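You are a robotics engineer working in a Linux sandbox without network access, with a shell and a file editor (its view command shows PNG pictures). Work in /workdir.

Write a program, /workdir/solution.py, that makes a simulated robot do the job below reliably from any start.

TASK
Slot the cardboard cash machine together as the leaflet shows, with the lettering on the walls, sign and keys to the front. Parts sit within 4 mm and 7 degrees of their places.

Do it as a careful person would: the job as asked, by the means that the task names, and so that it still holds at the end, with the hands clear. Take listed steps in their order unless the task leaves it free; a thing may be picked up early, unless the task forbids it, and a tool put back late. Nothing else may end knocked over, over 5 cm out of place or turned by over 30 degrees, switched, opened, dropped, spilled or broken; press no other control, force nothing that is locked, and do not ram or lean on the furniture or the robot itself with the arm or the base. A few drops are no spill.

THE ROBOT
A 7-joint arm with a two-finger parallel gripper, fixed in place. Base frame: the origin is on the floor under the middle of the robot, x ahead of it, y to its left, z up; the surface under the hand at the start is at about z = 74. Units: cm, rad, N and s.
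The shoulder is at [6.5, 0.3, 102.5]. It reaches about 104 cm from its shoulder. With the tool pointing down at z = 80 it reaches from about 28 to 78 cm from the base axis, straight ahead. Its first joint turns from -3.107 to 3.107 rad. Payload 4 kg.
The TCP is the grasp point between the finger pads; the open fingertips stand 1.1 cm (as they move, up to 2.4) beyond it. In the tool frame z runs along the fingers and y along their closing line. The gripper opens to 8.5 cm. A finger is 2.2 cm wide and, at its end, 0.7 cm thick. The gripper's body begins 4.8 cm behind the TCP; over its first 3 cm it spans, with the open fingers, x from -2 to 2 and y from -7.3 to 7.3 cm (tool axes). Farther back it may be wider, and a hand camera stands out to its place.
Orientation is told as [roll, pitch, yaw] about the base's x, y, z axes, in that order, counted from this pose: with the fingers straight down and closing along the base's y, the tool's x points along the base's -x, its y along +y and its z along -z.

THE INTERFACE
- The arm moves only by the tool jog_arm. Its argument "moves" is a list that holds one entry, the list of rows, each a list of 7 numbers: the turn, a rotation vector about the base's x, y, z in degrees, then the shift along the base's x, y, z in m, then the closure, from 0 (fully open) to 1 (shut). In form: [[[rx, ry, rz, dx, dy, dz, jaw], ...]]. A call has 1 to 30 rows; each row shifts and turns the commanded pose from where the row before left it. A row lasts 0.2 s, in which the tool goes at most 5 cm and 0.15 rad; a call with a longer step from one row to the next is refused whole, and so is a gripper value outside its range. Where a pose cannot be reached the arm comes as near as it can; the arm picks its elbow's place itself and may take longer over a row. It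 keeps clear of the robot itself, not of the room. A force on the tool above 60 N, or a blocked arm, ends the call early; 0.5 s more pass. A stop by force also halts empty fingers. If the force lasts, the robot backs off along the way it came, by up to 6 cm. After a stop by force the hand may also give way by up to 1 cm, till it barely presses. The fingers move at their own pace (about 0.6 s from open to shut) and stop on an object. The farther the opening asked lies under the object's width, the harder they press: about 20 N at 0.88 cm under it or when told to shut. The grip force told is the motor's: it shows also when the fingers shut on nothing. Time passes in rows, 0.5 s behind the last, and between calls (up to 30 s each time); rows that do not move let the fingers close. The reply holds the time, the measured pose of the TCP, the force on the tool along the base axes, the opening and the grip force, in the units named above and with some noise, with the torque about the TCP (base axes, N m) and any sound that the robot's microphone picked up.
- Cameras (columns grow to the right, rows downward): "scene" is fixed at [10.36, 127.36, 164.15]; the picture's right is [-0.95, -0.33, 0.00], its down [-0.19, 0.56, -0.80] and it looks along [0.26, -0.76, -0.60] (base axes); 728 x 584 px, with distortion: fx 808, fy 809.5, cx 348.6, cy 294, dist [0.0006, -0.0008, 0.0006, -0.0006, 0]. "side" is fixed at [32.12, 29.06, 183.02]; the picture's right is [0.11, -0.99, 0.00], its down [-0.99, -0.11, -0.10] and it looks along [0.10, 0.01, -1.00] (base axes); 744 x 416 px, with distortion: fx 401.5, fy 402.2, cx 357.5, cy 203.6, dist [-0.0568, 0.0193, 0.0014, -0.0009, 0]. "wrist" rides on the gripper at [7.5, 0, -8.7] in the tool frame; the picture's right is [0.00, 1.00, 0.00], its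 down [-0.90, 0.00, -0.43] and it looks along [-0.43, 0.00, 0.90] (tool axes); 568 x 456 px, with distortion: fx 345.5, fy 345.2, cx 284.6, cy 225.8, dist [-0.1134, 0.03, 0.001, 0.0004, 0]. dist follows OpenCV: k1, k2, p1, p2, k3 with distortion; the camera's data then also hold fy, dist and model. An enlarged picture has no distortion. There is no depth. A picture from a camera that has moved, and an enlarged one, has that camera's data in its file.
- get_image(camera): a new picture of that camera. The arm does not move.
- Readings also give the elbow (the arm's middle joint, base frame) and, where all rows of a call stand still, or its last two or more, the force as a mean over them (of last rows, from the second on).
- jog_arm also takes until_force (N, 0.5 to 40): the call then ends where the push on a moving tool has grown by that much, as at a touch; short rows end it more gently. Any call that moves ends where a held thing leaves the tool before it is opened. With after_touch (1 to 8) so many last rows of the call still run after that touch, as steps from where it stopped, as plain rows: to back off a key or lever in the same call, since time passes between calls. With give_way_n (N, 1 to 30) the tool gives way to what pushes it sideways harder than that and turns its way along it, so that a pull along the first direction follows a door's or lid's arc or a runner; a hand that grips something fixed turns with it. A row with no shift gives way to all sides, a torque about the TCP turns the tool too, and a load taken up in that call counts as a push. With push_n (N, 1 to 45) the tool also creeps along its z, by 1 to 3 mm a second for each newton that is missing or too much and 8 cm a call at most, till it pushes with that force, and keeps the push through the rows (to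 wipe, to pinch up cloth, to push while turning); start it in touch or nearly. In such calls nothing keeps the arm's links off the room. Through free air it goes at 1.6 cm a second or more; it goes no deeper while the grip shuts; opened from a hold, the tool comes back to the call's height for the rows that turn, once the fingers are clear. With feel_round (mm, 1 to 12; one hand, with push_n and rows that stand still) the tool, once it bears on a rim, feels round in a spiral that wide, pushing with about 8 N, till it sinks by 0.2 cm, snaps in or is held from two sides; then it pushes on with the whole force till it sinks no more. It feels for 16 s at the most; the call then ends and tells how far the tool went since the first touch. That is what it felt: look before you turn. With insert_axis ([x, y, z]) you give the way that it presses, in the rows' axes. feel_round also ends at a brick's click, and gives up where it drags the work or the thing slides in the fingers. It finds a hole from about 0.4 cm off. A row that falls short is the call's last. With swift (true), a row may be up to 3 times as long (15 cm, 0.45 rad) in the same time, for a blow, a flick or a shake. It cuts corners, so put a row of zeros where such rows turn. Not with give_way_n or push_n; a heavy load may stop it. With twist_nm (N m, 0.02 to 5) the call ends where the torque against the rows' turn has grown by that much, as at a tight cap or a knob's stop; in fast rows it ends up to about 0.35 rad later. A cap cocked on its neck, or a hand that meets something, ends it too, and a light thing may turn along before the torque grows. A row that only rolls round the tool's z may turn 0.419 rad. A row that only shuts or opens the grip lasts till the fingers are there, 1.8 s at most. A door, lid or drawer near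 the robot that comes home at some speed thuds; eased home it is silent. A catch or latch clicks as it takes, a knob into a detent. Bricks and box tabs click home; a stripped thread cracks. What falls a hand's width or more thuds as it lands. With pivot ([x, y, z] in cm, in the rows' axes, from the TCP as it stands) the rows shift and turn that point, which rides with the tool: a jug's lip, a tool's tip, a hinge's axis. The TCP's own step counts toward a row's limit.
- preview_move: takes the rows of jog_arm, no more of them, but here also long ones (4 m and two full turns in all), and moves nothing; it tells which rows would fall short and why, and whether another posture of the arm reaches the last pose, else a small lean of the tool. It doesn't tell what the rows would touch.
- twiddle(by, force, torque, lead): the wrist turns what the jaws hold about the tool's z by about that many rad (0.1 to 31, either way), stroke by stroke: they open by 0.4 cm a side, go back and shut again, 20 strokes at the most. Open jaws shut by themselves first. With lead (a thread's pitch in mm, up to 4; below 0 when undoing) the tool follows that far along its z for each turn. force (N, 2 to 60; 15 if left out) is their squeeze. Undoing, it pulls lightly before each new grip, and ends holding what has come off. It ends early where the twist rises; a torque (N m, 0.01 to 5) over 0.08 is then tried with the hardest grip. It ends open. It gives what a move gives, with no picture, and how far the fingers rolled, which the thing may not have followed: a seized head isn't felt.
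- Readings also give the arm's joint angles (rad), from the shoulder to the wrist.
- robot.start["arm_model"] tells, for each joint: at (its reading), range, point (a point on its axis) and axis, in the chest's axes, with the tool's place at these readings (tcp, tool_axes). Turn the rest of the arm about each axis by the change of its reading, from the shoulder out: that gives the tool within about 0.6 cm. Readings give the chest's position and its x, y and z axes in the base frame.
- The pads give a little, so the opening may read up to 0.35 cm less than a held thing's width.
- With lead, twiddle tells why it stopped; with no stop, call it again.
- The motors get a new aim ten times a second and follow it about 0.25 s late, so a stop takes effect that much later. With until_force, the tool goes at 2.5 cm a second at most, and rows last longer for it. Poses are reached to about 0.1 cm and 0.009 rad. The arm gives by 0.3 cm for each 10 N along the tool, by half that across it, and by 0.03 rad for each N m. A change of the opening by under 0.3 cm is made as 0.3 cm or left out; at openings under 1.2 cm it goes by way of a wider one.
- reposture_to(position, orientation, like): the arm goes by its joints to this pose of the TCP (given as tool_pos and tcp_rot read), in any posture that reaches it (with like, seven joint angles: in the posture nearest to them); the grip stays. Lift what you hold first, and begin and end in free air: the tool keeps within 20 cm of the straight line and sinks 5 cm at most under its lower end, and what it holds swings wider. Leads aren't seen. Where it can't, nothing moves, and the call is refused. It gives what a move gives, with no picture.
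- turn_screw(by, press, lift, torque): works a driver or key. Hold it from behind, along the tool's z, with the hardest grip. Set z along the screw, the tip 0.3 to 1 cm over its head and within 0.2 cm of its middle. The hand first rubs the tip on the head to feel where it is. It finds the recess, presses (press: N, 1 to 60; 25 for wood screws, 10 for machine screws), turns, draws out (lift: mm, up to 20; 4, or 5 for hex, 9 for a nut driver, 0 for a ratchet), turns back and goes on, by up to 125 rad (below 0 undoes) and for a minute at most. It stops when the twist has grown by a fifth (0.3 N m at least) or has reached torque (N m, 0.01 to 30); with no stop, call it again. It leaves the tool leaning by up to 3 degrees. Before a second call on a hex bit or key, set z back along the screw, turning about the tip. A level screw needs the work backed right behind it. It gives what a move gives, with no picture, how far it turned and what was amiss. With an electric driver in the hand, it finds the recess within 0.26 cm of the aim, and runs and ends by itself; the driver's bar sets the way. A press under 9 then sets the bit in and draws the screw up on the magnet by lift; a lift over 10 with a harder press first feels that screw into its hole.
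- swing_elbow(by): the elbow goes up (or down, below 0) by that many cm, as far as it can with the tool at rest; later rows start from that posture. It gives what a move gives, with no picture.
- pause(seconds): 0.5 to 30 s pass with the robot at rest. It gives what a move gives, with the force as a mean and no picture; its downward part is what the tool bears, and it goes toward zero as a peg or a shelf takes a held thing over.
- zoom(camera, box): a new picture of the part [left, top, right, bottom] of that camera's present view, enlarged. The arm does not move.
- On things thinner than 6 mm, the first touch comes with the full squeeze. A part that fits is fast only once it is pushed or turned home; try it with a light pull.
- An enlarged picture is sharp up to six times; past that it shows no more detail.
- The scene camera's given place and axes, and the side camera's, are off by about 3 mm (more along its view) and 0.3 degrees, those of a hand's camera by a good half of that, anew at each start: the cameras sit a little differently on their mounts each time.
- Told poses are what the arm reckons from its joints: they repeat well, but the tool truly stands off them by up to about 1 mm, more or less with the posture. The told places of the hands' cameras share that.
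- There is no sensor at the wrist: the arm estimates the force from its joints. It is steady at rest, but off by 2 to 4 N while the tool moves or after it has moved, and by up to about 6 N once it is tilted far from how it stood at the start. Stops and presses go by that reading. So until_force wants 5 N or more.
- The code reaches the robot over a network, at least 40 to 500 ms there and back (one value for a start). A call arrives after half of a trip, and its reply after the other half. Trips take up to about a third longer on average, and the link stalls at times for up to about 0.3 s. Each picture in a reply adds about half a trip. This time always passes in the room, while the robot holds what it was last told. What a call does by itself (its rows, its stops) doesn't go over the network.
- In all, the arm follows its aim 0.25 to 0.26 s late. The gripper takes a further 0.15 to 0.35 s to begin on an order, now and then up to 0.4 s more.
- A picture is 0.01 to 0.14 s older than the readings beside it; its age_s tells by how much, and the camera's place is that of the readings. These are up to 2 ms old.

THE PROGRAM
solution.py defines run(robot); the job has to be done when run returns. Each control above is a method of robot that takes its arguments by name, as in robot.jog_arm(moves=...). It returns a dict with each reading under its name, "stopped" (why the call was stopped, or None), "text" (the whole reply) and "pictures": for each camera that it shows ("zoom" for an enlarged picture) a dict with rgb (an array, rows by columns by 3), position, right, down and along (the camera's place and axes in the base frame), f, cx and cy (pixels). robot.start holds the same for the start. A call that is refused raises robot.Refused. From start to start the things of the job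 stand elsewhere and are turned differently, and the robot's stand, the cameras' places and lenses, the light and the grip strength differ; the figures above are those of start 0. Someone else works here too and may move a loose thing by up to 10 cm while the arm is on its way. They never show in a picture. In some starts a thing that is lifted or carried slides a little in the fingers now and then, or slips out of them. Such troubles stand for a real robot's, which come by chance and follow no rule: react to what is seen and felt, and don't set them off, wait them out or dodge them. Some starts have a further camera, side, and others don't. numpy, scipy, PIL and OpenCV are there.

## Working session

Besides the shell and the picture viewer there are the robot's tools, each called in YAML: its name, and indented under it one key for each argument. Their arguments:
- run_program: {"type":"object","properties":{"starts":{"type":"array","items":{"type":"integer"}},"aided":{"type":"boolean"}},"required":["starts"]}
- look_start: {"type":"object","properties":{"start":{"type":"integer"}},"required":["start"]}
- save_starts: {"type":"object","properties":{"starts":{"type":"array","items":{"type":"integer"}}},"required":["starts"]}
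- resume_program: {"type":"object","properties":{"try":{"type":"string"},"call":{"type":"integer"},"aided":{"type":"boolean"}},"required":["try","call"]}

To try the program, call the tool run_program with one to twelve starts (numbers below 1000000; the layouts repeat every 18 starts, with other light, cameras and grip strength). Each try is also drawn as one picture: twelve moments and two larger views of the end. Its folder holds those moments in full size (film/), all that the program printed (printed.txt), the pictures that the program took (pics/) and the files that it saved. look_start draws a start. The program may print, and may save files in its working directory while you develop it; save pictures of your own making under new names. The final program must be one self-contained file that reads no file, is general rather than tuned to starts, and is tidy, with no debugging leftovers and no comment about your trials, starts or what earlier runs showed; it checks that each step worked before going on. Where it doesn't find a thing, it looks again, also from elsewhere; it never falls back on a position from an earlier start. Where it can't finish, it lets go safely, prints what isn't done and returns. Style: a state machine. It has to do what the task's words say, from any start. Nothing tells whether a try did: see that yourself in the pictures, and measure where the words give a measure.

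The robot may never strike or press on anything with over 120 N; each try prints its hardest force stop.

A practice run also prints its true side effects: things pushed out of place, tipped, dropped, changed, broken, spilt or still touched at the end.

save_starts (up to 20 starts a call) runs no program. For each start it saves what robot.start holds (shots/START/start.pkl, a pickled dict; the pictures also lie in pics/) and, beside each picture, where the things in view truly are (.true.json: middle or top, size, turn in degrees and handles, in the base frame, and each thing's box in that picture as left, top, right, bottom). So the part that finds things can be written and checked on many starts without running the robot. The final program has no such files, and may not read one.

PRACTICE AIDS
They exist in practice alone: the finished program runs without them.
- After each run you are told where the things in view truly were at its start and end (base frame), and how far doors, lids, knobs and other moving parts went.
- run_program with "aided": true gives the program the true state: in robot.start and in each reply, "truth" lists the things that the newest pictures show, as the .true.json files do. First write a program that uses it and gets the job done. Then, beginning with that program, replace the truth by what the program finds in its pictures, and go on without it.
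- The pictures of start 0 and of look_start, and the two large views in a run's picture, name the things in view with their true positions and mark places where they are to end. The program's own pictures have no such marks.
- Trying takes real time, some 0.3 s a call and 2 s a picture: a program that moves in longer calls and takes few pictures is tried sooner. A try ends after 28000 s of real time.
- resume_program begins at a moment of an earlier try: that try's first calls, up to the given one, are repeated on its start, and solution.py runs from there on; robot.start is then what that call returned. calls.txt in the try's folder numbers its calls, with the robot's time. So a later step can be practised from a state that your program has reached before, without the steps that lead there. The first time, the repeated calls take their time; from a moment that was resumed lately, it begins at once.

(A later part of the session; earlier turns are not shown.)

```bash
cd /workdir && cat src/e_plan.py src/e_qgrasp.py
```

```text
# ----------------------------------------------------------------------------
# Ways through the air
# ----------------------------------------------------------------------------

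SURFACE = 74.0
CRUISE = SURFACE + 8.5


def swing_and_twist(T):
    """The tool's lean from straight down, as a rotation vector, and its turn about the vertical."""
    lean = unit(np.cross(-Z, T[:3, 2])) * np.arccos(np.clip(-T[2, 2], -1, 1))
    R = Rotation.from_rotvec(-lean).as_matrix() @ T[:3, :3] @ DOWN
    return lean, np.arctan2(R[1, 0], R[0, 0])


class Pilot:
    """Brings the hand, with what it holds, to a pose: up, across and down.

    movers: shapes with their poses in the tool's frame. sag: how much lower these may come to hang on the way.
    """

    def __init__(self, arm):
        self.arm, self.chain = arm, arm.chain
        self.obstacles, self.movers, self.sag = None, [], 0.0

    def legs(self, start, goal, height, turns):
        (lean0, twist0), (lean1, twist1) = swing_and_twist(start), swing_and_twist(goal)
        twist = (twist1 - twist0 + np.pi) % (2 * np.pi) - np.pi + 2 * np.pi * turns
        a, b = (shifted(T, (0, 0, max(0, height - T[2, 3]))) for T in (start, goal))
        n = int(np.ceil(max(norm((b - a)[:3, 3]) / 4.2, np.hypot(twist, norm(lean1 - lean0)) / 0.135, 1)))
        far = np.clip(self.chain.stretch(np.array([start, goal]))[0] + (0.5, 0), 71.5, FARTHEST + 0.2)
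        near = np.clip(self.chain.stretch(np.array([start, goal]))[0], 0, 29)

        def limited(T, share):
            return self.chain.within_reach(T, *(np.interp(share, (0, 1), v) for v in (near, far)))

        def vertical(A, B, share):
            count = int(np.ceil(abs(B[2, 3] - A[2, 3]) / 4.2))
            return [limited(between(A, B, (i + 1) / count), share) for i in range(count)]

        across = []
        for s in np.arange(1, n + 1) / n:
            lean = Rotation.from_rotvec(lean0 + s * (lean1 - lean0)).as_matrix()
            across.append(limited(pose((a + s * (b - a))[:3, 3],
                                       lean @ turn(Z, np.degrees(twist0 + s * twist)) @ DOWN), s))
        return vertical(start, a, 0), across, vertical(b, goal, 1)

    def plan(self, goal, turns=0):
        """The lowest way that is clear, or None."""
        def gaps(T):
            return np.array([self.obstacles.gap(shape, T @ at, 1.6) for shape, at in self.movers])

        def hanging(T):
            return T[2, 3] + self.sag - min(apply(T @ at, shape.corners)[:, 2].min() for shape, at in self.movers)

        start = self.arm.tool
        first, last = (np.minimum(gaps(T), 0.4) - 0.12 for T in (start, goal))
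        lowest = max(start[2, 3], goal[2, 3])
        if norm((goal - start)[:2, 3]) > 4:
            lowest = max(lowest, CRUISE + max(hanging(start), hanging(goal)))
        for height in lowest + np.arange(0, 32, 2.0):
            up, across, down = self.legs(start, goal, height, turns)
            level = [shifted(T, -sag * Z) for sag in {0, self.sag} for T in [start, *up][-1:] + across]
            if all((gaps(T) > need).all() for leg, need in ((level, 1.5), (up, first), (down, last)) for T in leg):
                return [*up, *up[-1:], *across, *across[-1:], *down][:-1] + [goal]
        return None

    def ways(self, goal):
        """Whole turns to add to the shortest twist, the likeliest first."""
        start = self.arm.tool
        twist = (swing_and_twist(goal)[1] - swing_and_twist(start)[1] + np.pi) % (2 * np.pi) - np.pi
        wrists = [T[:3, 3] - WRIST * T[:3, 2] - self.chain.shoulder for T in (start, goal)]
        heading = np.diff(np.unwrap([np.arctan2(w[1], w[0]) for w in wrists]))[0]
        roll = self.arm.joints[6] + self.arm.joints[4] * np.cos(self.arm.joints[5]) + twist - heading
        return sorted((0, -1, 1), key=lambda turns: abs(roll + 2 * np.pi * turns) + 0.1 * abs(turns))[:2]

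    def fly(self, goal, obstacles, movers, sag, then):
        """Go to the goal in a posture from which the poses in `then` can be reached."""
        self.obstacles, self.movers, self.sag = obstacles, movers, sag
        if not sag and self.arm.overturned():
            return self.fly_by_joints(goal, then)
        if not sag:
            self.arm.raise_elbow()
        for turns in self.ways(goal):
            way = self.plan(goal, turns)
            if way and self.arm.reaches(way, then):
                return self.arm.move(*way)
        if self.chain.upright(goal) is None:
            raise Setback('the arm cannot reach so far')
        return self.fly_by_joints(goal, then)

    def fly_by_joints(self, goal, then):
        """Change the posture high above everything, then come down."""
        load = self.movers[-1][0] if self.movers[1:] else PADS
        height = self.obstacles.high[1:, 2].max() + 10 + norm(load.high - load.low)
        high = [self.chain.within_reach(shifted(T, (0, 0, max(0, height - T[2, 3]))), 32, 62)
                for T in (self.arm.tool, goal)]
        way = self.plan(high[0])
        if way is None or not self.arm.move(*way):
            return False
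        self.arm.reposture(high[1])
        way = self.plan(goal)
        if way is None or not self.arm.reaches(way, then):
            raise Setback('no clear way for the arm')
        return self.arm.move(*way)

    def vantage(self, target, distance, heading, camera):
        """A tool pose from which the hand's camera has the target above the fingers in its picture."""
        R = turn(Z, heading) @ DOWN
        T = pose(-R @ (distance * unit((-0.25, 0, 1)) + camera[:3, 3]), R)
        axis = np.cross(Z, self.chain.shoulder - target)
        leaning = np.array([pose(target, turn(axis, lean)) @ T for lean in sorted(range(-24, 49, 4), key=abs)])
        reach, bend, _ = self.chain.stretch(leaning)
        return leaning[np.argmax((reach > 30) & (reach < 71) & (bend < 1.9))]


# ----------------------------------------------------------------------------
# Choosing how to hold a part
# ----------------------------------------------------------------------------

STEEPEST = 66
HOVER = 1.2


@lru_cache(None)
def holds(part):
    """Tool poses in the part's frame that pinch it, with their widths and how poorly each one holds."""
    tools, widths, costs = [], [], []
    for prism, at in part.pinches:
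        width = prism.hi - prism.lo
        uv = grid(prism.low + 0.04, prism.high, 0.12, 0)[:, :2]
        uv = uv[prism.encloses(uv)]
        middle = (prism.axes @ apply(inv(at), part.shape.middle))[:2]
        edgewise = width > 3 and np.ptp(uv, axis=0).min() < 0.7
        depths = (0.15, 0.3, 0.45) * int(edgewise) + (0.6, 0.8, 1.05, 1.25, 1.4, 1.8, 2.3, 2.8)
        for angle in np.radians(np.arange(0, 360, 7.5)):
            ahead, aside = np.array([np.cos(angle), np.sin(angle)]), np.array([-np.sin(angle), np.cos(angle)])
            s, t = uv @ ahead, uv @ aside
            z = np.r_[ahead, 0] @ prism.axes
            for offset in (t.min() + t.max()) / 2 + np.arange(-12, 13) * np.clip(np.ptp(t) / 8, 0.4, 0.9):
                strip = np.abs(t - offset) < 1.05
                for depth in depths if strip.any() else ():
                    reach = s[strip].min() + depth
                    patch = uv[strip & (s < reach - 0.1)]
                    if len(patch) < (3 if edgewise else 14) or reach > s[strip].max() + 1.2:
                        continue
                    centre = patch.mean(0)
                    cost = 0.5 / max(norm(patch.std(0)), 0.3 * edgewise) + 0.1 * norm(centre - middle) + 0.12 * width \
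                        + edgewise * (1.5 + 2 * max(0, 0.6 - depth) + max(0, 1 - len(patch) / 14)) \
                        + 0.8 * abs(centre @ aside - offset) \
                        + np.interp(reach - centre @ ahead, (0, 1.1, 1.3, 3.3), (0.5, 0, 0, 0.6))
                    tcp = np.r_[ahead * (reach - tip(width)) + aside * offset, 0] @ prism.axes
                    for y in (prism.axes[2], -prism.axes[2]):
                        toward_camera = (prism.axes @ np.cross(y, z))[:2] @ aside
                        end_unseen = width < 1 and ((t[s < reach + 1] - offset) * toward_camera).max() > 7.7
                        tools.append(at @ pose(tcp, np.c_[np.cross(y, z), y, z]))
                        widths.append(width)
                        costs.append(cost + 0.35 * end_unseen)
    return np.array(tools), np.array(widths), np.array(costs)


class Grasp:
    """tool: the tool's pose in the part's frame. taken, goal: the part's poses when gripped and when let go.

    way: the part's offsets from the goal as it goes in. opening, release: the openings before and after.
    gates: as a part's, if the goal is not its place.
    """

    def __init__(self, tool, width, taken, goal, way, opening, release, cost):
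        self.tool, self.width, self.taken, self.goal, self.way = tool, width, taken, goal, way
        self.opening, self.release, self.cost, self.gates = opening, release, cost, None


def along(way, height):
    """The offset at a height of a way that leads down."""
    return np.r_[[np.interp(height, way[::-1, 2], way[::-1, i]) for i in (0, 1)], height]


def swayed(way, gate, offset, fade):
    """The way, bent so as to meet a gate that is off its place, and back in line so much further down."""
    heights = np.unique([*way[:, 2], gate, gate - fade])[::-1]
    return np.array([along(way, z) + offset * np.clip((z - gate) / fade + 1, 0, z / gate) for z in heights])


def strain(chain, tools):
    """How awkward each tool pose is for the arm: infinite where it cannot be taken."""
    lean = np.degrees(np.arccos((-tools[:, 2, 2]).clip(-1, 1)))
    reach, bend, roll = chain.stretch(tools)
    cost = 0.004 * lean + 0.12 * (reach - 69.5).clip(0) + 0.08 * (30 - reach).clip(0) \
        + 2 * (bend - 1.8).clip(0) + 0.8 * (np.abs(roll) - 2.3).clip(0)
    return np.where((lean < STEEPEST) & (reach > NEAREST) & (reach < FARTHEST) & (bend < 1.98), cost, np.inf)


def room(obstacles, opening, poses):
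    """The least gap, up to 0.5 cm, that the hand leaves at any of the poses."""
    shape, least = hand(round(min(opening, OPEN), 1)), 0.5
    for T in poses:
        least = min(least, obstacles.gap(shape, T, 0.5)) if least > 0.1 else least
    return least


def best_opening(obstacles, tool, width, gaps):
    """The most room that the open hand can have on its way in to a pose, and the opening for it."""
    way = [tool @ pose((0, 0, -back)) for back in (0, 1.5, 3.5)]
    most, opening = max((round(room(obstacles, w, way), 2), -w) for w in np.clip(width + 2 * np.array(gaps), 1.3, OPEN))
    return most, -opening


def choose_grasp(chain, part, here, taken, goals, way, bodies, shunned=()):
    """The best grasp that takes the part from here along a way into one of the goals, or None.

    shunned: the tool's poses on the part in grasps that have failed.
    """
    if not goals:
        return None
    tools, widths, costs = holds(part)
    for failed in shunned:
        costs = costs + 0.5 * ((tools[:, :3, :3] * failed[:3, :3]).sum((1, 2)) > 2.85)
    tips = np.array([np.c_[np.full_like(widths, x), s * (widths / 2 + y), tip(widths) - z, np.ones_like(widths)]
                     for x, y, z in ((0.75, 0.2, 0), (-0.75, 0.2, 0), (1.1, 0.6, 0.4), (-1.1, 0.6, 0.4))
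                     for s in (-1, 1)])
    tips = np.einsum('nij,knj->nki', tools[:, :3], tips)
    bodies = [(shape, shifted(T, -0.07 * Z * (part.shape is CARD and shape is CUTTING_MAT))) for shape, T in bodies]
    others, at_pick, at_taken, *at_goals = (Obstacles([*bodies, *[(part.shape, T)] * (T is not None)])
                                            for T in (None, here, taken, *goals))

    def priced(T, obstacles, lift, costs):
        costs = costs + (strain(chain, T @ tools) + strain(chain, shifted(T @ tools, lift))) / 2
        usable = np.flatnonzero(np.isfinite(costs))
        if len(usable):
            costs[usable[obstacles.gaps(apply(T, tips[usable]), 0.2).min(1) < 0.12]] = np.inf
        return costs

    @lru_cache(None)
    def picking(i):
        if room(at_taken, widths[i] + 0.3, [taken @ tools[i]]) < 0.12:
            return 0, OPEN
        return best_opening(at_pick, taken @ tools[i], widths[i], (0.3, 0.5, 0.75, 1.1))

    def placing(g, i):
        tool = goals[g] @ tools[i]
        held = room(others, widths[i], [shifted(tool, along(way, z)) for z in np.arange(0, way[0, 2] + 1, 2.0)])
        if held < 0.12:
            return 0, OPEN
        most, opening = best_opening(at_goals[g], tool, widths[i], (0.3, 0.55))
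        return min(most, held), opening

    def hidden(g, i):
        hover = shifted(goals[g], way[0] + HOVER * Z)
        points, eye = apply(hover, thinned(part.shape.edges[:, 0], 30)), apply(hover @ tools[i], EYE)
        return np.any([shape.blocks(T, points, eye) for shape, T in bodies], 0).mean()

    costs = priced(taken, at_taken, 2.5 * Z, costs)
    table = np.array([priced(T, at, way[0] + HOVER * Z, costs + 0.3 * (1 + (T @ tools)[:, 2, 2]))
                      for T, at in zip(goals, at_goals)])
    best = None
    for flat in np.argsort(table, axis=None)[:min(np.isfinite(table).sum(), 1500)]:
        g, i = np.unravel_index(flat, table.shape)
        if best and table[g, i] > best.cost - 0.05:
            break
        first, opening = picking(i)
        last, release = placing(g, i) if first >= 0.12 else (0, OPEN)
        cost = table[g, i] + 1.5 * sum(max(0, min(0.45, (OPEN - widths[i]) / 2) - r) for r in (first, last))
        cost += 2 * hidden(g, i) if last >= 0.12 else np.inf
        if cost < (best.cost if best else np.inf):
            best = Grasp(tools[i], widths[i], taken, goals[g], way, opening, release, cost)
    return best


def choose_drag(chain, part, here, bodies, tried):
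    """A touch of the shut fingers on top of a part, with a way to draw it into the open. None if there is none."""
    points = apply(here, np.vstack([part.shape.edges[:, 0], part.shape.skin[0][:, 0]]))
    others, standing, middle = Obstacles(bodies), Obstacles(bodies[2:]), apply(here, part.shape.middle)
    ways = sorted((4 * turn(Z, a)[:, 0] for a in range(0, 360, 40)), key=lambda d: -standing.gaps(points + d, 3).mean())
    for way in ways[tried:]:
        for spot in np.linspace(middle, points[np.argmax(points @ way)], 4)[:3]:
            spot[2] = points[norm((points - spot)[:, :2], axis=1) < 1.1, 2].max() + tip(0)
            tools = np.array([pose(spot, turn(Z, a) @ DOWN) for a in range(0, 360, 30)])
            costs = strain(chain, tools) + strain(chain, shifted(tools, way))
            for tool in tools[np.argsort(costs)[:np.isfinite(costs).sum()]]:
                if room(others, 0, [shifted(tool, share * way) for share in (0, 0.3, 0.6, 1)]) > 0.15:
                    return Grasp(inv(here) @ tool, 0, here, shifted(here, way), way, 0, 0, 0)
    return None


def tipped(chain, part, here):
    """The pose of a standing panel when it leans a little toward the robot, as its rails allow."""
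    normal = part.shape.prisms[0].axes[2]
    toward = normal * np.sign(normal @ apply(inv(here), chain.shoulder))
    foot = pose((0, 0, part.shape.low[2] + 0.4))
    return here @ foot @ pose(R=turn(np.cross(Z, toward), 2.5)) @ inv(foot)
```

```bash
cd /workdir && cat src/f_find.py
```

```text
# ----------------------------------------------------------------------------
# Finding things
# ----------------------------------------------------------------------------

def racked():
    """The kit as it is laid out on its mat, in its own frame."""
    return [(BASE, np.eye(4)), (CUTTING_MAT, np.eye(4)), *((p.shape, p.rack) for p in PARTS if p.rack is not None)]


def find_kit(view):
    """The kit's rough pose, from the blue mat with the brown base on it."""
    xs, ys = np.arange(-70.0, 130), np.arange(-130.0, 130)
    ground = np.stack([*np.meshgrid(xs, ys), np.full((len(ys), len(xs)), SURFACE + 1.5)], -1)
    pixels = view.project(ground)
    rgb = view.sample(pixels) + 8
    blue = np.log(rgb[..., 2] / rgb[..., 0])
    shown = view.shows(pixels)
    blue = (shown & (blue > np.mean(np.percentile(blue[shown], (80, 99.3))))).astype(np.float32)
    around = np.stack([*np.meshgrid(np.arange(-50.0, 51), np.arange(-50.0, 51)), np.zeros((101, 101))], -1)
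    guesses = []
    for heading in range(0, 360, 3):
        p = around @ turn(Z, heading)

        def inside(shape, margin):
            return ((p > shape.low - margin) & (p < shape.high + margin))[..., :2].all(-1)

        template = 3.0 * inside(CUTTING_MAT, 0) - 2.0 * inside(CUTTING_MAT, 8) - 4.0 * inside(BASE, 0)
        _, score, _, (i, j) = cv2.minMaxLoc(cv2.matchTemplate(blue, template.astype(np.float32), cv2.TM_CCORR))
        guesses.append((-score, xs[i + 50], ys[j + 50], heading))
    kit, fits = Group(racked()), []
    for _, x, y, heading in sorted(guesses)[:4]:
        guess = pose((x, y, SURFACE - TABLE), turn(Z, heading))
        rough = Fit(kit, guess, spread((1.5, 1.5, 0.2), (0.1, 0.1, 3)), [view], most=700)
        fits.append(Fit(kit, rough.T, spread(0.3, (0.2, 0.2, 0.4)), [view], most=700))
    return max(fits, key=lambda fit: fit.support)


# Ranges of log(red / green), log(blue / green) and log(brightness), counted from the mat's colour.
# Red has two sets of them: it turns toward orange in the light that card throws back.
COLOURS = {
    'red': ((0.52, 9), (-0.55, 0.25), (-1.3, 9), (0.62, 9), (-0.78, 0.25), (-1.3, 9)),
    'yellow': ((0.15, 0.55), (-9, -0.72), (-0.8, 9)),
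    'green': ((-0.4, 0.14), (-9, -0.75), (-0.3, 9)),
    'mint': ((-0.05, 0.17), (-0.65, -0.3), (-0.9, 9)),
    'blue': ((-9, -0.1), (-0.1, 0.4), (0.0, 9)),
    'teal': ((-0.06, 0.17), (-0.36, -0.13), (-0.6, 9)),
    'purple': ((0.25, 0.9), (0.1, 9), (-1.2, 9)),
    'orange': ((0.45, 1.1), (-1.1, -0.45), (-0.9, 9)),
    'card': ((0.22, 0.62), (-0.85, -0.36), (-1.3, 9)),
    'white': ((0.06, 0.33), (-0.38, -0.12), (-0.5, 9)),
    'grey': ((0.08, 0.42), (-0.42, -0.04), (-9, 9)),
}


def remembered(method):
    """Keep a method's results in the memory of its object."""
    def recall(self, key):
        if (method, key) not in self.memory:
            self.memory[method, key] = method(self, key)
        return self.memory[method, key]
    return recall


class Clues:
    """What a view shows of parts that are looked for: colours, and edges that no known body accounts for."""

    def __init__(self, view, kit, bodies):
        self.view, self.kit, self.bodies, self.memory = view, kit, bodies, {}
        logs = np.log(view.rgb + 8)
        tone = np.stack([logs[..., 0] - logs[..., 1], logs[..., 2] - logs[..., 1], logs.max(2)], -1)
        ground = apply(kit, grid(CUTTING_MAT.low, CUTTING_MAT.high, 1.0, MAT))
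        pixels = view.project(ground)[view.sees(ground, bodies)]
        mat = view.sample(pixels[None], tone)[0] if len(pixels) else np.zeros((0, 3))
        mat = mat[mat[:, 1] - mat[:, 0] > 0.15]
        self.tone = tone - np.float32(np.median(mat, 0) if len(mat) > 10 else (-0.14, 0.17, 4.8))
        self.per_cm = view.f[0] / norm(view.onto(view.size / 2, kit[2, 3] + MAT) - view.eye)

    @remembered
    def tint(self, colour):
        """How well each pixel goes with a colour, from -1 to 1. An overexposed one goes weakly with many."""
        ranges = np.float32(COLOURS[colour]).reshape(-1, 3, 2).transpose(0, 2, 1)
        clipped = np.float32(0.3) * (self.view.rgb > 247)
        fits, may_fit = (np.max([np.minimum(self.tone + c[..., [0, 2, 1]] - low, high - self.tone + c[..., 1:2]).min(2)
                                 for low, high in ranges], 0) / 0.04 for c in (0 * clipped, clipped))
        most = self.standing_out() if colour == 'white' else 1 - 1.5 * clipped[..., 1]
        return np.float32(np.maximum(fits, may_fit.clip(-1, 0.4)).clip(-1, most))

    @remembered
    def new_tint(self, colour):
        """The same, without what the known bodies explain. Beyond the mat, much looks like card."""
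        def cover(points, value):
            cv2.fillConvexPoly(most, cv2.convexHull(self.view.project(points).clip(-9e3, 9e3).astype(np.int32)), value)

        most = np.full_like(self.tint(colour), colour != 'card')
        around = apply(self.kit, grid(CUTTING_MAT.low - 2, CUTTING_MAT.high + 2, 1.0, MAT))
        cover(around[apply(inv(self.view.T), around)[:, 2] > 5], 1)
        for shape, T in self.bodies[2:]:
            for prism in (p for p in shape.prisms if p.colour == colour or (shape, colour) == (SIGN, 'red')):
                cover(apply(T, Shape(prism).corners), 0)
        return np.minimum(self.tint(colour), most)

    def standing_out(self):
        """How much brighter each pixel is than any long stretch of the picture that it lies in."""
        light = self.tone[..., 2].astype(np.float32)
        small = cv2.resize(light, None, fx=4 / self.per_cm, fy=4 / self.per_cm, interpolation=cv2.INTER_AREA)
        ground = np.full_like(small, -9)
        for a in np.radians(np.arange(0, 180, 15)):
            dx, dy = round(14 * np.cos(a)), round(14 * np.sin(a))
            line = cv2.line(np.zeros((29, 29), np.uint8), (14 - dx, 14 - dy), (14 + dx, 14 + dy), 1)
            ground = np.maximum(ground, cv2.morphologyEx(small, cv2.MORPH_OPEN, line))
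        return ((light - cv2.resize(ground, light.shape[::-1]) - 0.05) / 0.08).clip(-0.1, 1)

    @cached_property
    def new_edges(self):
        """The strength of unexplained edges in eight directions, at 8 pixels a centimetre."""
        scale = 8 / self.per_cm
        rgb = cv2.resize(self.view.rgb, None, fx=scale, fy=scale, interpolation=cv2.INTER_AREA)
        dx, dy = (cv2.Sobel(rgb, -1, k, 1 - k) / 4 / (rgb.mean(2, keepdims=True) + 60) for k in (1, 0))
        across = np.array([norm(dy * np.cos(a) - dx * np.sin(a), axis=2) for a in np.arange(8) * np.pi / 8])
        contrast = (across - 1.5 * np.roll(across, 4, 0) - 0.02).clip(0)
        unknown, points = np.ones(rgb.shape[:2], np.float32), Group(self.bodies[1:]).edges[:, 0]
        for pixel in self.view.project(points[self.view.sees(points, self.bodies)]) * scale:
            cv2.circle(unknown, pixel.astype(int).tolist(), 2, 0, -1)
        return (contrast / (contrast + 0.08) * unknown).astype(np.float16)

    @remembered
    def lines(self, slack):
        """The new edges, widened by so many pixels."""
        disc = cv2.getStructuringElement(cv2.MORPH_ELLIPSE, (2 * slack + 1,) * 2)
        wide = np.array([cv2.GaussianBlur(cv2.dilate(np.float32(e), disc), (0, 0), slack / 2) for e in self.new_edges])
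        return np.float16(wide - 0.5 * wide.mean(0))

    def match(self, shape, poses, tint):
        """For each pose: the share of the shape's skin that shows its colour, less the share that does not."""
        rows, colours = shape.skin
        chosen = thinned(np.flatnonzero(colours != 'any'), 160)
        (points, normals), colours = rows[chosen].transpose(1, 0, 2), colours[chosen]
        R, p = poses[:, :3, :3], poses[:, :3, 3]
        facing = (np.einsum('nij,ni->nj', R, unit(self.view.eye - p)) @ normals.T).clip(0)
        pixels = self.view.project(points @ R.transpose(0, 2, 1) + p[:, None])
        facing *= self.view.shows(pixels) * np.where(np.isin(colours, ('green', 'blue')), 3, 1)
        return sum((self.view.sample(pixels[:, colours == c], tint(c)) * facing[:, colours == c]).sum(1)
                   for c in set(colours)) * 4 / len(points)

    def outline(self, shape, poses, slack):
        """For each pose: how well new edges run along the shape's outline."""
        p, along, n1, n2 = thinned(shape.edges, 499).transpose(1, 0, 2)
        to_eye = np.einsum('nij,ni->nj', poses[:, :3, :3], self.view.eye - poses[:, :3, 3])
        n, i = thinned(np.argwhere((to_eye @ n1.T) * (to_eye @ n2.T) < 0), 50 * len(poses)).T
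        a, b = (self.view.project(np.einsum('nij,nj->ni', poses[n, :3, :3], q) + poses[n, :3, 3])
                for q in (p[i], p[i] + 0.1 * along[i]))
        lines, shown = self.lines(slack), self.view.shows(a)
        u, v = (a * shown[:, None] * 8 / self.per_cm).astype(int).clip(0, np.array(lines.shape[:0:-1]) - 1).T
        found = lines[np.rint(np.arctan2(*(b - a).T[::-1]) * 8 / np.pi).astype(int) % 8, v, u] * shown
        return np.bincount(n, found, len(poses)) / np.bincount(n, minlength=len(poses)).clip(1)


def grid(low, high, spacing, z):
    x, y = np.meshgrid(*(np.arange(low[i], high[i], spacing) for i in (0, 1)))
    return np.c_[x.ravel(), y.ravel(), np.full(x.size, z)]


ATTITUDES = [np.eye(3), turn(Y, 90), turn(X, 90), turn(Y, -90), turn(X, -90), turn(X, 180)]


class Relief:
    """The heights, in the kit's frame, on which a part can come to rest: the table, the mat and the bodies.

    What juts out high above the machine's sides is left out, since a part can lie under it.
    """

    def __init__(self, kit, bodies):
        self.heights = np.full((640, 640), TABLE, np.float32)
        for shape, T in bodies:
            if shape is not ROOM:
                points = apply(inv(kit) @ T, np.vstack([shape.edges[:, 0], shape.skin[0][:, 0]]))
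                points = points[(points[:, 2] < 5) | (np.abs(np.abs(points[:, 1]) - 9.6) > 0.75)]
                np.maximum.at(self.heights, self.cells(points), points[:, 2])
        self.heights = cv2.morphologyEx(self.heights, cv2.MORPH_CLOSE, np.ones((7, 7)))

    @staticmethod
    def cells(points):
        return tuple((4 * points[..., k] + 320).astype(int).clip(0, 639) for k in (0, 1))

    def under(self, points):
        return self.heights[self.cells(points)]

    def rest(self, shape, poses, tilts=()):
        """The poses lowered till the shape touches, and tilted by these angles where that lets it sink."""
        points = np.vstack([thinned(shape.edges[:, 0], 120), thinned(shape.skin[0][:, 0], 80)]) - shape.middle

        def lowered(R):
            arms = points @ R.transpose(0, 2, 1)
            needs = self.under(arms + poses[:, None, :3, 3]) - arms[..., 2]
            return arms, needs, needs.max(1)

        poses = poses @ pose(shape.middle)
        arms, needs, poses[:, 2, 3] = lowered(poses[:, :3, :3])
        for angle in np.radians(tilts):
            bearing = (needs - poses[:, 2:3, 3] + angle * points.std()).clip(0)
            axes = unit(np.cross(np.einsum('nk,nki->ni', bearing, arms), Z))
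            R = Rotation.from_rotvec(angle * axes).as_matrix() @ poses[:, :3, :3]
            tried = lowered(R)
            lower = tried[2] < poses[:, 2, 3]
            for old, new in zip((poses[:, :3, :3], arms, needs, poses[:, 2, 3]), (R, *tried)):
                old[lower] = new[lower]
        return poses @ pose(-shape.middle)


def spots(colour, height, clues, relief):
    """Places of the kit's frame that newly show a colour at a height above the relief, the likeliest first."""
    points = grid(CUTTING_MAT.low - 14, CUTTING_MAT.high + 14, 0.5, 0)
    points[:, 2] = relief.under(points) + height
    total, seen = np.zeros(len(points)), np.zeros(len(points))
    for c in clues:
        fits = c.new_tint(colour).clip(0)
        peak = cv2.GaussianBlur(fits, (0, 0), 0.6 * c.per_cm) - cv2.blur(fits, (int(14 * c.per_cm),) * 2)
        pixels = c.view.project(apply(c.kit, points))
        shown = c.view.shows(pixels)
        total[shown] += peak[tuple(pixels[shown].astype(int).T[::-1])]
        seen += shown
    worth = total / (seen + 0.7)
    points, found = points[np.argsort(-worth)[:np.sum(worth > 0.06)]], []
    while len(points) and len(found) < 3:
        found.append(points[0])
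        points = points[norm((points - points[0])[:, :2], axis=1) > 3]
    return found


def guesses(shape, attitude, spot, doubt, clues, relief):
    """Resting poses that best explain the clues, with the origin of the attitude within a doubt of a spot."""
    rng, kit = np.random.default_rng(0), clues[0].kit
    around = apply(kit, spot + doubt * np.array([X, -X, Y, -Y, 0 * Z]))
    clues = sorted(clues, key=lambda c: -c.view.sees(around, c.bodies).sum() - c.per_cm / 100)[:4]

    def scattered(poses, copies, shift, lean, twist):
        poses = np.repeat(poses, copies, 0)
        turns = rng.normal(size=(len(poses), 3)) * np.radians([lean, lean, twist])
        poses[:, :3, :3] = Rotation.from_rotvec(turns).as_matrix() @ poses[:, :3, :3]
        poses[:, :2, 3] += rng.normal(size=(len(poses), 2)) * shift
        return poses

    poses = np.array([pose(spot, turn(Z, heading)) @ attitude for heading in range(0, 360, 15)])
    fine = 25 / norm(shape.high - shape.low)
    for copies, shift, lean, twist, tilts, slack, kept in (
            (round(45 * doubt), doubt, 3, 7, (25, 15, 8, 4), 5, 40), (20, 0.6, 6, 2 * fine, (8, 4, 2), 3, 16),
            (25, 0.25, 3, fine, (3, 1.5), 2, 10), (25, 0.1, 1.5, 0.4 * fine, (1,), 1, 3)):
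        poses = relief.rest(shape, np.vstack([poses, scattered(poses, copies, shift, lean, twist)]), tilts)
        score = sum(c.match(shape, kit @ poses, c.new_tint).clip(0) + 2 * c.outline(shape, kit @ poses, slack)
                    for c in clues)
        order, best = np.argsort(-score), []
        while len(order) and len(best) < kept:
            best.append(order[0])
            order = order[norm((poses[order] - poses[order[0]]) * (4, 4, 4, 1), axis=(1, 2)) > 0.8]
        poses = poses[best]
    return list(zip(score[best], kit @ poses))


def likeness(shape, fit, clues):
    """How well a fitted shape agrees with the views, in its edges and in its colours: about 1 at best."""
    matches = sorted(c.match(shape, fit.T[None], c.tint)[0] for c in clues)
    return fit.support * np.interp(np.mean(matches[-2:]), (-0.3, 0.15, 1.5), (0, 0.9, 1.2))


def conviction(shape, fit, clues):
    """The likeness, weighed with how much of the outline no other body accounts for."""
    outlines = sorted(c.outline(shape, fit.T[None], 1)[0] for c in clues)
    return 0.75 * likeness(shape, fit, clues) + 0.45 * np.mean(outlines[-2:]) + 0.015 * (fit.T[2, 2] > 0.9)


def search(shape, clues, sites):
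    """For each attitude: fits of a shape that lies where its colours show, or near one of the sites."""
    bodies, views = clues[0].bodies, [c.view for c in clues]
    relief, obstacles = Relief(clues[0].kit, bodies), Obstacles(bodies)
    rows, colours = shape.skin
    for R in ATTITUDES:
        on_top = colours[rows[:, 1] @ R[2] > 0.5]
        colour = next(c for c in COLOURS if c in (colours if set(on_top) == {'any'} else on_top))
        patch = rows[colours == colour, 0] @ R.T
        attitude = pose(-np.r_[patch[:, :2].mean(0), 0], R)
        height = np.percentile(patch[:, 2], 70) - (shape.corners @ R.T)[:, 2].min()
        seeds = [(spot, max(0.9, 0.5 * norm(patch[:, :2].std(0)))) for spot in spots(colour, height, clues, relief)]
        found = [g for spot, doubt in seeds + [(site, 4.5) for site in sites]
                 for g in guesses(shape, attitude, spot, doubt, clues, relief)]
        rough = (Fit(shape, T, spread(0.25, 6), views, bodies, 120) for _, T in sorted(found, key=lambda g: -g[0])[:3])
        fits = (Fit(shape, fit.T, spread(0.1, 3), views, bodies, 120) for fit in rough)
        yield [fit for fit in fits if obstacles.gap(shape, fit.T, 0.1) > -0.4]
```

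```bash
cd /workdir && ls runs | tail -14; for s in 136 138; do echo == $s; tail -5 runs/035_start$s/printed.txt | cut -c1-300; tail -6 runs/035_start$s/dev.txt | cut -c1-300; tail -3 runs/035_start$s/calls.txt | cut -c1-200; ls runs/035_start$s; done; cat hooks.py
```

```text
034_start134
034_start135
035_start136
035_start137
035_start138
035_start139
035_start140
035_start141
035_start142
035_start143
035_start144
035_start145
035_start146
035_start147
== 136
card sleeve: it has slid too far in the fingers
card sleeve: the card sleeve is not where it was
card sleeve: it has been shifted
card sleeve: it has slid too far in the fingers
card sleeve: the card sleeve is not where it was
   353 jog 8 t 739.5 [37.3, 60.45, 107.04] F [-0.1, 1.0, 0.6] w 8.51 0.0 3s 
   357 jog 6 t 742.5 [40.98, 50.99, 108.75] F [0.0, 0.4, 0.3] w 8.51 0.1 2s 
   360 jog 6 t 745.0 [42.29, 35.09, 108.7] F [0.7, -0.1, -0.1] w 8.51 0.0 2s 
   363 jog 7 t 747.9 [42.2, 17.0, 108.75] F [0.8, 1.0, 0.1] w 8.51 0.0 2s 
   366 jog 7 t 750.7 [42.24, -0.92, 108.71] F [1.1, 2.1, -0.1] w 8.51 0.0 2s 
   369 jog 7 t 753.6 [42.28, -18.95, 108.62] F [0.9, 1.5, 0.2] w 8.51 0.2 2s 
369 753.6 s jog_arm
370 753.8 s get_image
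371 754.2 s zoom
calls.txt
dev.txt
film
film.png
log.pkl
pics
printed.txt
solution.py
== 138
scenario ['left side wall', 'roof', 'money', 'left bearer', 'card sleeve'] drag ['roof']
card sleeve: it has slipped out of the fingers
card sleeve: it has been shifted
left bearer: it has slipped out of the fingers
   244 jog 10 t 559.3 [54.2, -28.96, 108.63] F [-2.7, -0.2, -0.8] w 8.49 0.1 q [-0.4, 0.6, 0.5, 0.8, -0.3, 1.7, 0.7] 4s 
   248 jog 7 t 563.6 [54.13, -11.01, 108.65] F [0.1, -0.9, -0.6] w 8.49 0.1 2s 
   251 jog 8 t 567.4 [54.08, 7.03, 108.63] F [-0.6, -1.3, -2.7] w 8.49 0.0 3s 
   254 jog 8 t 571.5 [54.03, 24.98, 108.63] F [-0.1, -0.6, -0.8] w 8.49 0.0 2s 
   257 jog 7 t 575.2 [52.41, 41.35, 108.71] F [-1.2, -0.2, -1.0] w 8.49 0.2 2s 
   260 jog 6 t 578.4 [48.43, 53.42, 107.87] F [-1.9, 0.5, 0.8] w 8.49 0.0 2s 
260 578.4 s jog_arm
261 578.8 s get_image
262 579.5 s zoom
calls.txt
dev.txt
film
film.png
log.pkl
pics
printed.txt
solution.py
import resource,pickle,time,io,base64,zlib,traceback,builtins
np.set_printoptions(precision=2,suppress=True,linewidth=200,floatmode='fixed')
def show(T):
    d=unstep(T); return np.r_[d[:3],np.degrees(d[3:])]
LOG=dict(calls=0,views=[],fits=[],label='',t0=time.time(),states=[],sim=0,brief=[])
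_f=open('dev.txt','w',buffering=1)
def log(*a): builtins.print(*a,file=_f)
def print(*a): builtins.print(*a); log('!!',*a)
JOB=[None]
def hook(robot):
    def wrap(name):
        f=getattr(robot,name)
        def g(**k):
            t=time.time(); LOG['calls']+=name!='preview_move' or COUNT_PREVIEW
            try: r=f(**k)
            except robot.Refused as e: log('   REFUSED',name,e); raise
            if 'tool_pos' in r:
                LOG['sim']=r['t']; j=JOB[0]; off=''
                if j is not None and j.held is not None and j.goal is not None:
                    j.arm.note(r); off=f"off {j.bench.kit[:3,:3].T@j.offset()} rot {np.degrees(j.bench.kit[:3,:3].T@Rotation.from_matrix((j.arm.tool@j.held@inv(j.goal))[:3,:3]).as_rotvec())}"
                log(f"   {LOG['calls']} {name[:3]}",len(k['moves'][0]) if 'moves' in k else '',*[f'{x[:2]}={k[x]}' for x in k if x not in('moves','position','orientation','like')],'t',r['t'],off or r['tool_pos'],'F',r['contact_force'],'w',r['gripper_width'],r['grip_force'],*(('q',np.round(r['joint angles'],1).tolist()) if len(k.get('moves',[[0]*9])[0])>8 and 'until_force' not in k else ()),f'{time.time()-t:.0f}s',(r['stopped'] or '')[:48],*[f'{x}:{r[x]}' for x in r if x not in KEYS0 and not x.startswith('stopped')])
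            elif name=='preview_move' and 'fall' in r['text']: log('   preview',len(k['moves'][0]),r['text'][:300])
            return r
        setattr(robot,name,g)
    for n in ('jog_arm','reposture_to','preview_move','zoom','get_image','swing_elbow','pause'): wrap(n)
COUNT_PREVIEW=True
KEYS0={'stopped','text','t','tool_pos','tcp_rot','contact_force','torque','gripper_width','grip_force','joint angles','elbow','chest position','chest axes','pictures',"joints allow a turn about the tool's z of",'mean force','hardest press of base, trunk or arm so far','stops so far'}

Fit.matches=[]
_peaks=Edges.peaks
def peaks(self,*a):
    self.last=_peaks(self,*a); return self.last
Edges.peaks=peaks
_settle=Fit.settle
def settle(self,sets,*a):
    r=_settle(self,sets,*a); self.matches=[(s.view,s.points,s.pixels+s.normals*s.last[0][:,None],s.normals,s.last[1]) for s in sets]; return r
Fit.settle=settle
_look=Eyes.look
def look(self,name,points=None):
    v=_look(self,name,points); v.call=LOG['calls']
    LOG['views'].append(dict(call=v.call,name=name,T=v.T,tool=self.arm.tool,width=self.arm.width,joints=self.arm.joints,label=LOG['label'])); return v
Eyes.look=look
SHAPES={id(v):k for k,v in list(globals().items()) if isinstance(v,Shape)}
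_fit=Fit.__init__
def fit(self,shape,guess,basis,views,*a,**k):
    _fit(self,shape,guess,basis,views,*a,**k)
    if 'seed' not in k: tell(self,shape,guess,basis,views)
_best=Fit.best
def best(*a):
    f=_best(*a); tell(f,*a[:4]); return f
Fit.best=best
def tell(self,shape,guess,basis,views):
    n=SHAPES.get(id(shape),'group'); calls=[getattr(v,'call',0) for v in views]
    if not LOG.get('quiet'):
        log('     fit',n,calls,show(inv(guess)@self.T),f'{self.support:.2f}/{self.merit:.2f}',self.count,'sd',norm(self.doubt[:3],axis=1))
        LOG['fits'].append(dict(name=n,guess=guess,basis=basis,T=self.T,calls=calls,viewT=[v.T for v in views],label=LOG['label'],support=self.support,matches=[(getattr(m[0],'call',0),m[0].project(apply(self.T,m[1])).astype(np.float32),m[4].astype(np.float32)) for m in self.matches]))
Fit.__init__=fit
def quiet(name,tell=None):
    f=globals()[name]
    def g(*a,**k):
        LOG['quiet']=True; t=time.time()
        try: r=f(*a,**k)
        finally: LOG['quiet']=False
        if tell: log('    ',name,tell(r,*a),f'{time.time()-t:.0f}s')
        return r
    globals()[name]=g
quiet('find_kit'); _find=Bench.find
def find(self,part,views,least):
    LOG['quiet']=True; t=time.time(); LOG['conv']=[]
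    try: _find(self,part,views,least)
    finally: LOG['quiet']=False
    log('     find',part.name,len(views),show(self.at[part]) if part in self.at else None,[(round(c,2),*(inv(self.kit)@T)[:3,3].round(1).tolist()) for c,T in sorted(LOG['conv'],key=lambda x:-x[0])[:3]],f'{time.time()-t:.0f}s')
Bench.find=find
_conv=conviction
def conviction(shape,fit,clues):
    r=float(_conv(shape,fit,clues)); LOG['conv'].append((r,fit.T)); return r
_sway=Bench.sway
def sway(self,*a):
    r=_sway(self,*a); log('     sway',r,np.degrees([self.at[w][1,2] for w in self.swaying()])); return r
Bench.sway=sway
quiet('choose_grasp',lambda g,*a:g and f"c{g.cost:.2f} w{g.width} o{g.opening:.1f} r{g.release:.1f} tcp{g.tool[:3,3]} z{g.tool[:3,2]} cam{g.tool[:3,0]}")
_like=likeness
def likeness(shape,fit,tints):
    r=_like(shape,fit,tints)
    if not LOG.get('quiet'): log(f'     like {r:.2f}')
    return r
class P(pickle.Pickler):
    def persistent_id(self,o):
        if isinstance(o,Part): return ('part',o.name)
        if o is JOB[0].robot: return ('robot',0)
        if isinstance(o,(Obstacles,Shape)): return ('none',0)
        if isinstance(o,np.ndarray):
            if o.size>20000: return ('none',0)
            for p in PARTS:
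                if o is p.rack: return ('rack',p.name)
        if isinstance(o,type) and globals().get(o.__name__) is o and o.__name__ in('Job','Arm','Eyes','Pilot','Bench','Chain','View','Grasp','Hunt'): return ('class',o.__name__)
def snapshot(j):
    b=io.BytesIO(); P(b,protocol=2).dump(j); return zlib.compress(b.getvalue())
def restore(data,robot):
    PART={p.name:p for p in PARTS}
    class U(pickle.Unpickler):
        def persistent_load(self,i): return {'part':lambda:PART[i[1]],'robot':lambda:robot,'none':lambda:None,'rack':lambda:PART[i[1]].rack,'class':lambda:globals()[i[1]]}[i[0]]()
    return U(io.BytesIO(zlib.decompress(data))).load()
class Halt(BaseException): pass
def trace(name):
    f=getattr(Job,name)
    def g(self):
        JOB[0]=self; LOG['label']=f'{self.part.name if self.part else ""}:{name}'
        if name=='choose' and len(self.bench.fitted)>=LOG.get('upto',99): raise Halt
        if time.time()-LOG['t0']>LOG.get('limit',1e9): raise Halt
        log(f"== {LOG['label']} call {LOG['calls']} real {time.time()-LOG['t0']:.0f}"+f' mem {resource.getrusage(0).ru_maxrss//1024}'*(name=='choose'))
        try: LOG['states'].append((LOG['calls'],LOG['label'],snapshot(self)))
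        except Exception as e: log('snapshot failed',e)
        if name=='choose': dump()
        try: r=f(self)
        except Exception as e:
            if not isinstance(e,Setback): log(traceback.format_exc()[-900:])
            raise
        if name=='verify' and self.part in self.bench.at: log('     seated',self.part.name,show(inv(self.part.place)@self.bench.at[self.part]))
        return r
    setattr(Job,name,g)
for n in [n for n in 'survey choose scan plan approach drag grip carry align align_again insert release verify recover finish set_down put_back inspect abandon'.split() if hasattr(Job,n)]: trace(n)
def dump(**k): pickle.dump({**LOG,**k},open('log.pkl','wb'))
def run(robot):
    hook(robot); LOG.update(OPTIONS)
    if 'state' in OPTIONS:
        j=restore(base64.b64decode(OPTIONS['state']),robot); state=getattr(j,OPTIONS['at']); LOG['calls']=OPTIONS['call']; LOG['state']=None
    else: j=Job(robot); state=j.survey
    JOB[0]=j; j.__dict__.setdefault('drags',Counter())
    try: j.run(state)
    except Halt: pass
    except Exception: print(traceback.format_exc()[-900:])
    finally: dump(kit=j.bench.kit,mounts=j.eyes.mounts)
    builtins.print('fitted',len(j.bench.fitted),'sim',LOG['sim'],'real',round(time.time()-LOG['t0']))
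PATIENCE=OPTIONS.get('patience',3)
```

```bash
cd /workdir && cat src/d_arm.py; cat src/z_run.py; sed -n 280,300p src/g_job.py
```

```text
# ----------------------------------------------------------------------------
# The arm
# ----------------------------------------------------------------------------

DOWN = np.diag([-1.0, 1.0, -1.0])
UPPER_ARM, FOREARM, WRIST = 42.08, 31.43, 30.95
NEAREST, FARTHEST = 25.5, 73.0
FIRM = 15.0


class Setback(Exception):
    """A step did not work as planned."""


@lru_cache(None)
def limb(length):
    return Shape(Prism('z', -5, length + 5, circle(0, 0, 12, 8)))


class Chain:
    """The arm's kinematics, from the model that the robot tells."""

    def __init__(self, start):
        model = start['arm_model']
        chest = pose(start['chest position'], np.array(start['chest axes']).T)
        self.at, self.range = np.array(model['at']), np.array(model['range'])
        self.points = apply(chest, model['point'])
        self.axes = unit(np.array(model['axis']) @ chest[:3, :3].T)
        self.tool = chest @ pose(model['tcp'], Rotation.from_matrix(np.array(model['tool_axes']).T).as_matrix())
        self.shoulder = np.r_[self.points[0, :2], self.points[1, 2]]

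    def stretch(self, tools):
        """For tool poses and a raised elbow: the wrist's distance from the shoulder, its bend and its roll."""
        y, z = tools[..., :3, 1], tools[..., :3, 2]
        out = tools[..., :3, 3] - WRIST * z - self.shoulder
        distance = norm(out, axis=-1, keepdims=True)
        up = unit(Z - unit(out) * unit(out)[..., 2:])
        along = (FOREARM ** 2 - UPPER_ARM ** 2 + distance ** 2) / (2 * distance)
        forearm = unit(along * unit(out) - np.sqrt((FOREARM ** 2 - along ** 2).clip(0)) * up)
        hinge = np.cross(up, out)
        hinge = unit(hinge - (forearm + z) * (hinge * z).sum(-1, keepdims=True)
                     / (1 + (forearm * z).sum(-1, keepdims=True)))
        roll = np.arctan2((np.cross(hinge, y) * z).sum(-1), -(hinge * y).sum(-1))
        swivel = np.cross(forearm, z)
        roll_alone = np.arctan2((np.cross(swivel, y) * z).sum(-1), -(swivel * y).sum(-1))
        bend = np.arccos((forearm * z).sum(-1).clip(-1, 1))
        return distance[..., 0], bend, np.where(bend > 0.5, roll_alone, roll)

    def within_reach(self, T, nearest=NEAREST - 0.5, farthest=FARTHEST + 0.2):
        """The pose, shifted level as far as the reach demands, and leant outward as far as the wrist does."""
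        axis = np.cross(T[:3, 3] - self.shoulder, Z)
        for lean in range(0, 60, 2):
            P = pose(T[:3, 3], turn(axis, lean) @ T[:3, :3])
            out = P[:3, 3] - WRIST * P[:3, 2] - self.shoulder
            level = np.sqrt(max(np.clip(norm(out), nearest, farthest) ** 2 - out[2] ** 2, 0))
            P = shifted(P, np.r_[unit(out[:2]) * level - out[:2], 0])
            if self.stretch(P)[1] < 1.99:
                break
        return P

    def forward(self, joints):
        """The tool's pose, and a point on each joint's axis with its direction."""
        T, points, axes = np.eye(4), [], []
        for p, a, R in zip(self.points, self.axes,
                           Rotation.from_rotvec(self.axes * (joints - self.at)[:, None]).as_matrix()):
            points.append(apply(T, p))
            axes.append(T[:3, :3] @ a)
            T = T @ pose(p - R @ p, R)
        return T @ self.tool, np.array(points), np.array(axes)

    def limbs(self, joints):
        """The arm's links as bodies, from the stand to the wrist."""
        points = self.forward(joints)[1]
        ends = [self.shoulder - 40 * Z, self.shoulder, points[3], points[5]]
        return [(limb(round(norm(b - a))), pose(a, Rotation.align_vectors([b - a], [Z])[0].as_matrix()))
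                for a, b in zip(ends, ends[1:])]

    def solve(self, goal, joints):
        """Joint angles near the given ones that reach the goal, or None."""
        for _ in range(80):
            T, points, axes = self.forward(joints)
            error = np.r_[(goal - T)[:3, 3] / 30, Rotation.from_matrix(goal[:3, :3] @ T[:3, :3].T).as_rotvec()]
            if norm(error) < 0.001:
                return joints
            J = np.vstack([np.cross(axes, T[:3, 3] - points).T / 30, axes.T])
            change = J.T @ np.linalg.solve(J @ J.T + 1e-4 * np.eye(6), error)
            joints = np.clip(joints + change * min(1, 0.3 / np.abs(change).max()), *self.range.T)
        return None

    def upright(self, goal):
        """A posture for the goal with the elbow up and the joints clear of their stops."""
        heading = np.arctan2(*(goal[:2, 3] - self.shoulder[:2])[::-1])
        found = [self.solve(goal, np.array([heading + e / 2, 0.6, e, 1.2, -e / 2, 1.2, last]))
                 for e in (0, 0.5, -0.5) for last in (-2, 0, 2)]
        return min((q for q in found if q is not None), default=None, key=lambda q: abs(q[2]) + 0.2 * abs(q[4])
                   - 4 * min(0.3, np.minimum(q - self.range[:, 0], self.range[:, 1] - q).min()))


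class Arm:
    """Moves the tool through poses, and keeps the latest readings."""

    def __init__(self, robot):
        self.robot, self.chain, self.jaw = robot, Chain(robot.start), 0.0
        self.stiffnesses = []
        self.note(robot.start)

    def note(self, reply):
        self.tool = pose(reply['tool_pos'], Rotation.from_euler('xyz', reply['tcp_rot']).as_matrix() @ DOWN)
        self.reading, self.joints = self.tool, np.array(reply['joint angles'])
        self.width, self.squeeze = reply['gripper_width'], reply['grip_force']

    def rows(self, poses, stride, radians):
        rows, last = [], self.tool
        for T in poses:
            shift = (T - last)[:3, 3]
            rotation = Rotation.from_matrix(T[:3, :3] @ last[:3, :3].T).as_rotvec()
            n = max(1, int(np.ceil(max(norm(shift) / stride, norm(rotation) / radians))))
            rows += [np.r_[np.degrees(rotation) / n, shift / 100 / n, self.jaw].tolist()] * n
            last = T
        return rows

    def reaches(self, way, then=()):
        """Whether the arm can follow the way, and then go through further poses."""
        rows = self.rows([*thinned(np.array(way), 30 - len(then)), *then], 100, 3.2)
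        return 'fall short' not in self.robot.preview_move(moves=[rows])['text']

    def move(self, *poses, stride=4.6, **options):
        """Go through the poses. Tells whether nothing stopped the arm."""
        rows = self.rows(poses, stride, 0.145)
        for i in range(0, len(rows), 30):
            reply = self.robot.jog_arm(moves=[rows[i:i + 30]], **options)
            self.note(self.robot.pause(seconds=1) if 'left the tool' in (reply['stopped'] or '') else reply)
            if reply['stopped'] or 'out of reach' in reply['text']:
                return False
        return True

    def set_jaw(self, width):
        """The opening for the moves to come; at 0 the fingers shut on what is between them."""
        self.jaw = float(np.clip(1 - width / 8.55, 0, 1)) if width < OPEN else 0.0

    def grip(self, width):
        self.set_jaw(width)
        self.move(self.tool)

    def pinch(self, width):
        """Close on a thing with a force that card can bear. Tells whether the fingers hold it.

        The force grows with how far the opening lies under the width; each grip shows how fast.
        """
        under = FIRM / np.median(self.stiffnesses or [60])
        for _ in range(3):
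            self.grip(width - 0.045 - under)
            if not max(0.12, width - 0.4) < self.width < width + 0.25:
                return False
            if self.jaw < 1 and self.width > width - 0.12:
                self.stiffnesses.append(np.clip(self.squeeze / under, 17, 80))
            if self.squeeze > 0.6 * FIRM:
                break
            under = min(under * FIRM / max(self.squeeze, 1), under + 0.4)
            self.grip(width + 0.4)
        return self.squeeze > 3

    def overturned(self):
        """Whether the shoulder faces away from the work, where its first joint soon comes to its stop."""
        return self.joints[1] < -0.3

    def raise_elbow(self):
        if abs(self.joints[2]) > 0.8:
            self.note(self.robot.swing_elbow(by=15))

    def reposture(self, goal):
        joints = self.chain.upright(goal)
        if joints is None:
            raise Setback('no posture reaches the goal')
        angles = Rotation.from_matrix(goal[:3, :3] @ DOWN).as_euler('xyz')
        self.note(self.robot.reposture_to(position=goal[:3, 3].tolist(), orientation=angles.tolist(),
                                          like=joints.tolist()))


class Eyes:
    """Takes pictures, and keeps what is known of the cameras' true poses."""

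    def __init__(self, robot, arm):
        self.robot, self.arm = robot, arm
        self.lenses = {name: View(robot.start['pictures'][name]) for name in ('wrist', 'scene')}
        self.mounts = {name: np.eye(4) for name in self.lenses}
        self.on_hand, self.discords = inv(arm.tool) @ self.lenses['wrist'].told, []

    def camera(self, name, tool):
        return (tool @ self.on_hand if name == 'wrist' else self.lenses[name].told) @ self.mounts[name]

    def pixels(self, name, points, tool):
        return self.lenses[name].project(points, self.camera(name, tool))

    def discord(self, position):
        """How far the hand camera's told places steadily lie from where the arm's readings put them."""
        tool = self.arm.reading
        self.discords.append(np.c_[tool[:3, :3], np.eye(3), position - (tool @ self.on_hand)[:3, 3]])
        rows = np.vstack(self.discords)
        return rows[-3:, :6] @ np.linalg.lstsq(rows[:, :6], rows[:, 6], rcond=0.02)[0]

    def look(self, name, points=None):
        """A view of a camera: whole, or enlarged round the points."""
        if points is None:
            picture = self.robot.get_image(camera=name)['pictures'][name]
        else:
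            size = self.lenses[name].size
            pixels = self.pixels(name, points, self.arm.tool).clip(0, size)
            low, high = pixels.min(0), pixels.max(0)
            half = size * np.clip(((high - low + 8) / size).max(), 1 / 6, 0.98) / 2
            middle = np.clip((low + high) / 2, half, size - half)
            box = np.rint(np.r_[middle - half, middle + half]).astype(int).tolist()
            picture = self.robot.zoom(camera=name, box=box)['pictures']['zoom']
        if name == 'wrist':
            picture = {**picture, 'position': picture['position'] - self.discord(np.array(picture['position']))}
        view = View(picture, self.mounts[name])
        if name == 'wrist':
            self.arm.tool = view.told @ inv(self.on_hand)
        view.hand = [(hand(round(self.arm.width, 1), name != 'wrist'), self.arm.tool)]
        if name != 'wrist':
            view.hand += self.arm.chain.limbs(self.arm.joints)
        return view


def run(robot):
    job = Job(robot)
    job.run(job.survey)
    left = [part.name for part in PARTS if part not in job.bench.fitted]
    print('Not fitted: ' + ', '.join(left) if left else 'The cash machine is together.')
    def chances(self, aims, play):
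        """Along one axis: the chance that the part goes in, for each aim and each place of the seat."""
        return expit((play - np.abs(np.subtract.outer(aims, self.PLACES))) / 0.025)

    def aim(self):
        along_x, along_y = (self.chances(self.PLACES, p) for p in self.play)
        i, j = np.unravel_index((along_x @ self.odds @ along_y.T).argmax(), self.odds.shape)
        return np.array([self.PLACES[i], self.PLACES[j], 0])

    def caught(self, at, height):
        """Learn from a try that ended at a height: it passed the gates above, and not the next one."""
        for gate, play in sorted(self.gates.items(), reverse=True):
            passed = gate > height + 0.8
            chance = np.outer(*(self.chances(at[i], play[i] * (2 if passed else 1)) for i in (0, 1)))
            if not passed:
                self.odds *= 1 - 0.9 * chance
                break
            self.odds *= 0.2 + chance
            del self.gates[gate]
```

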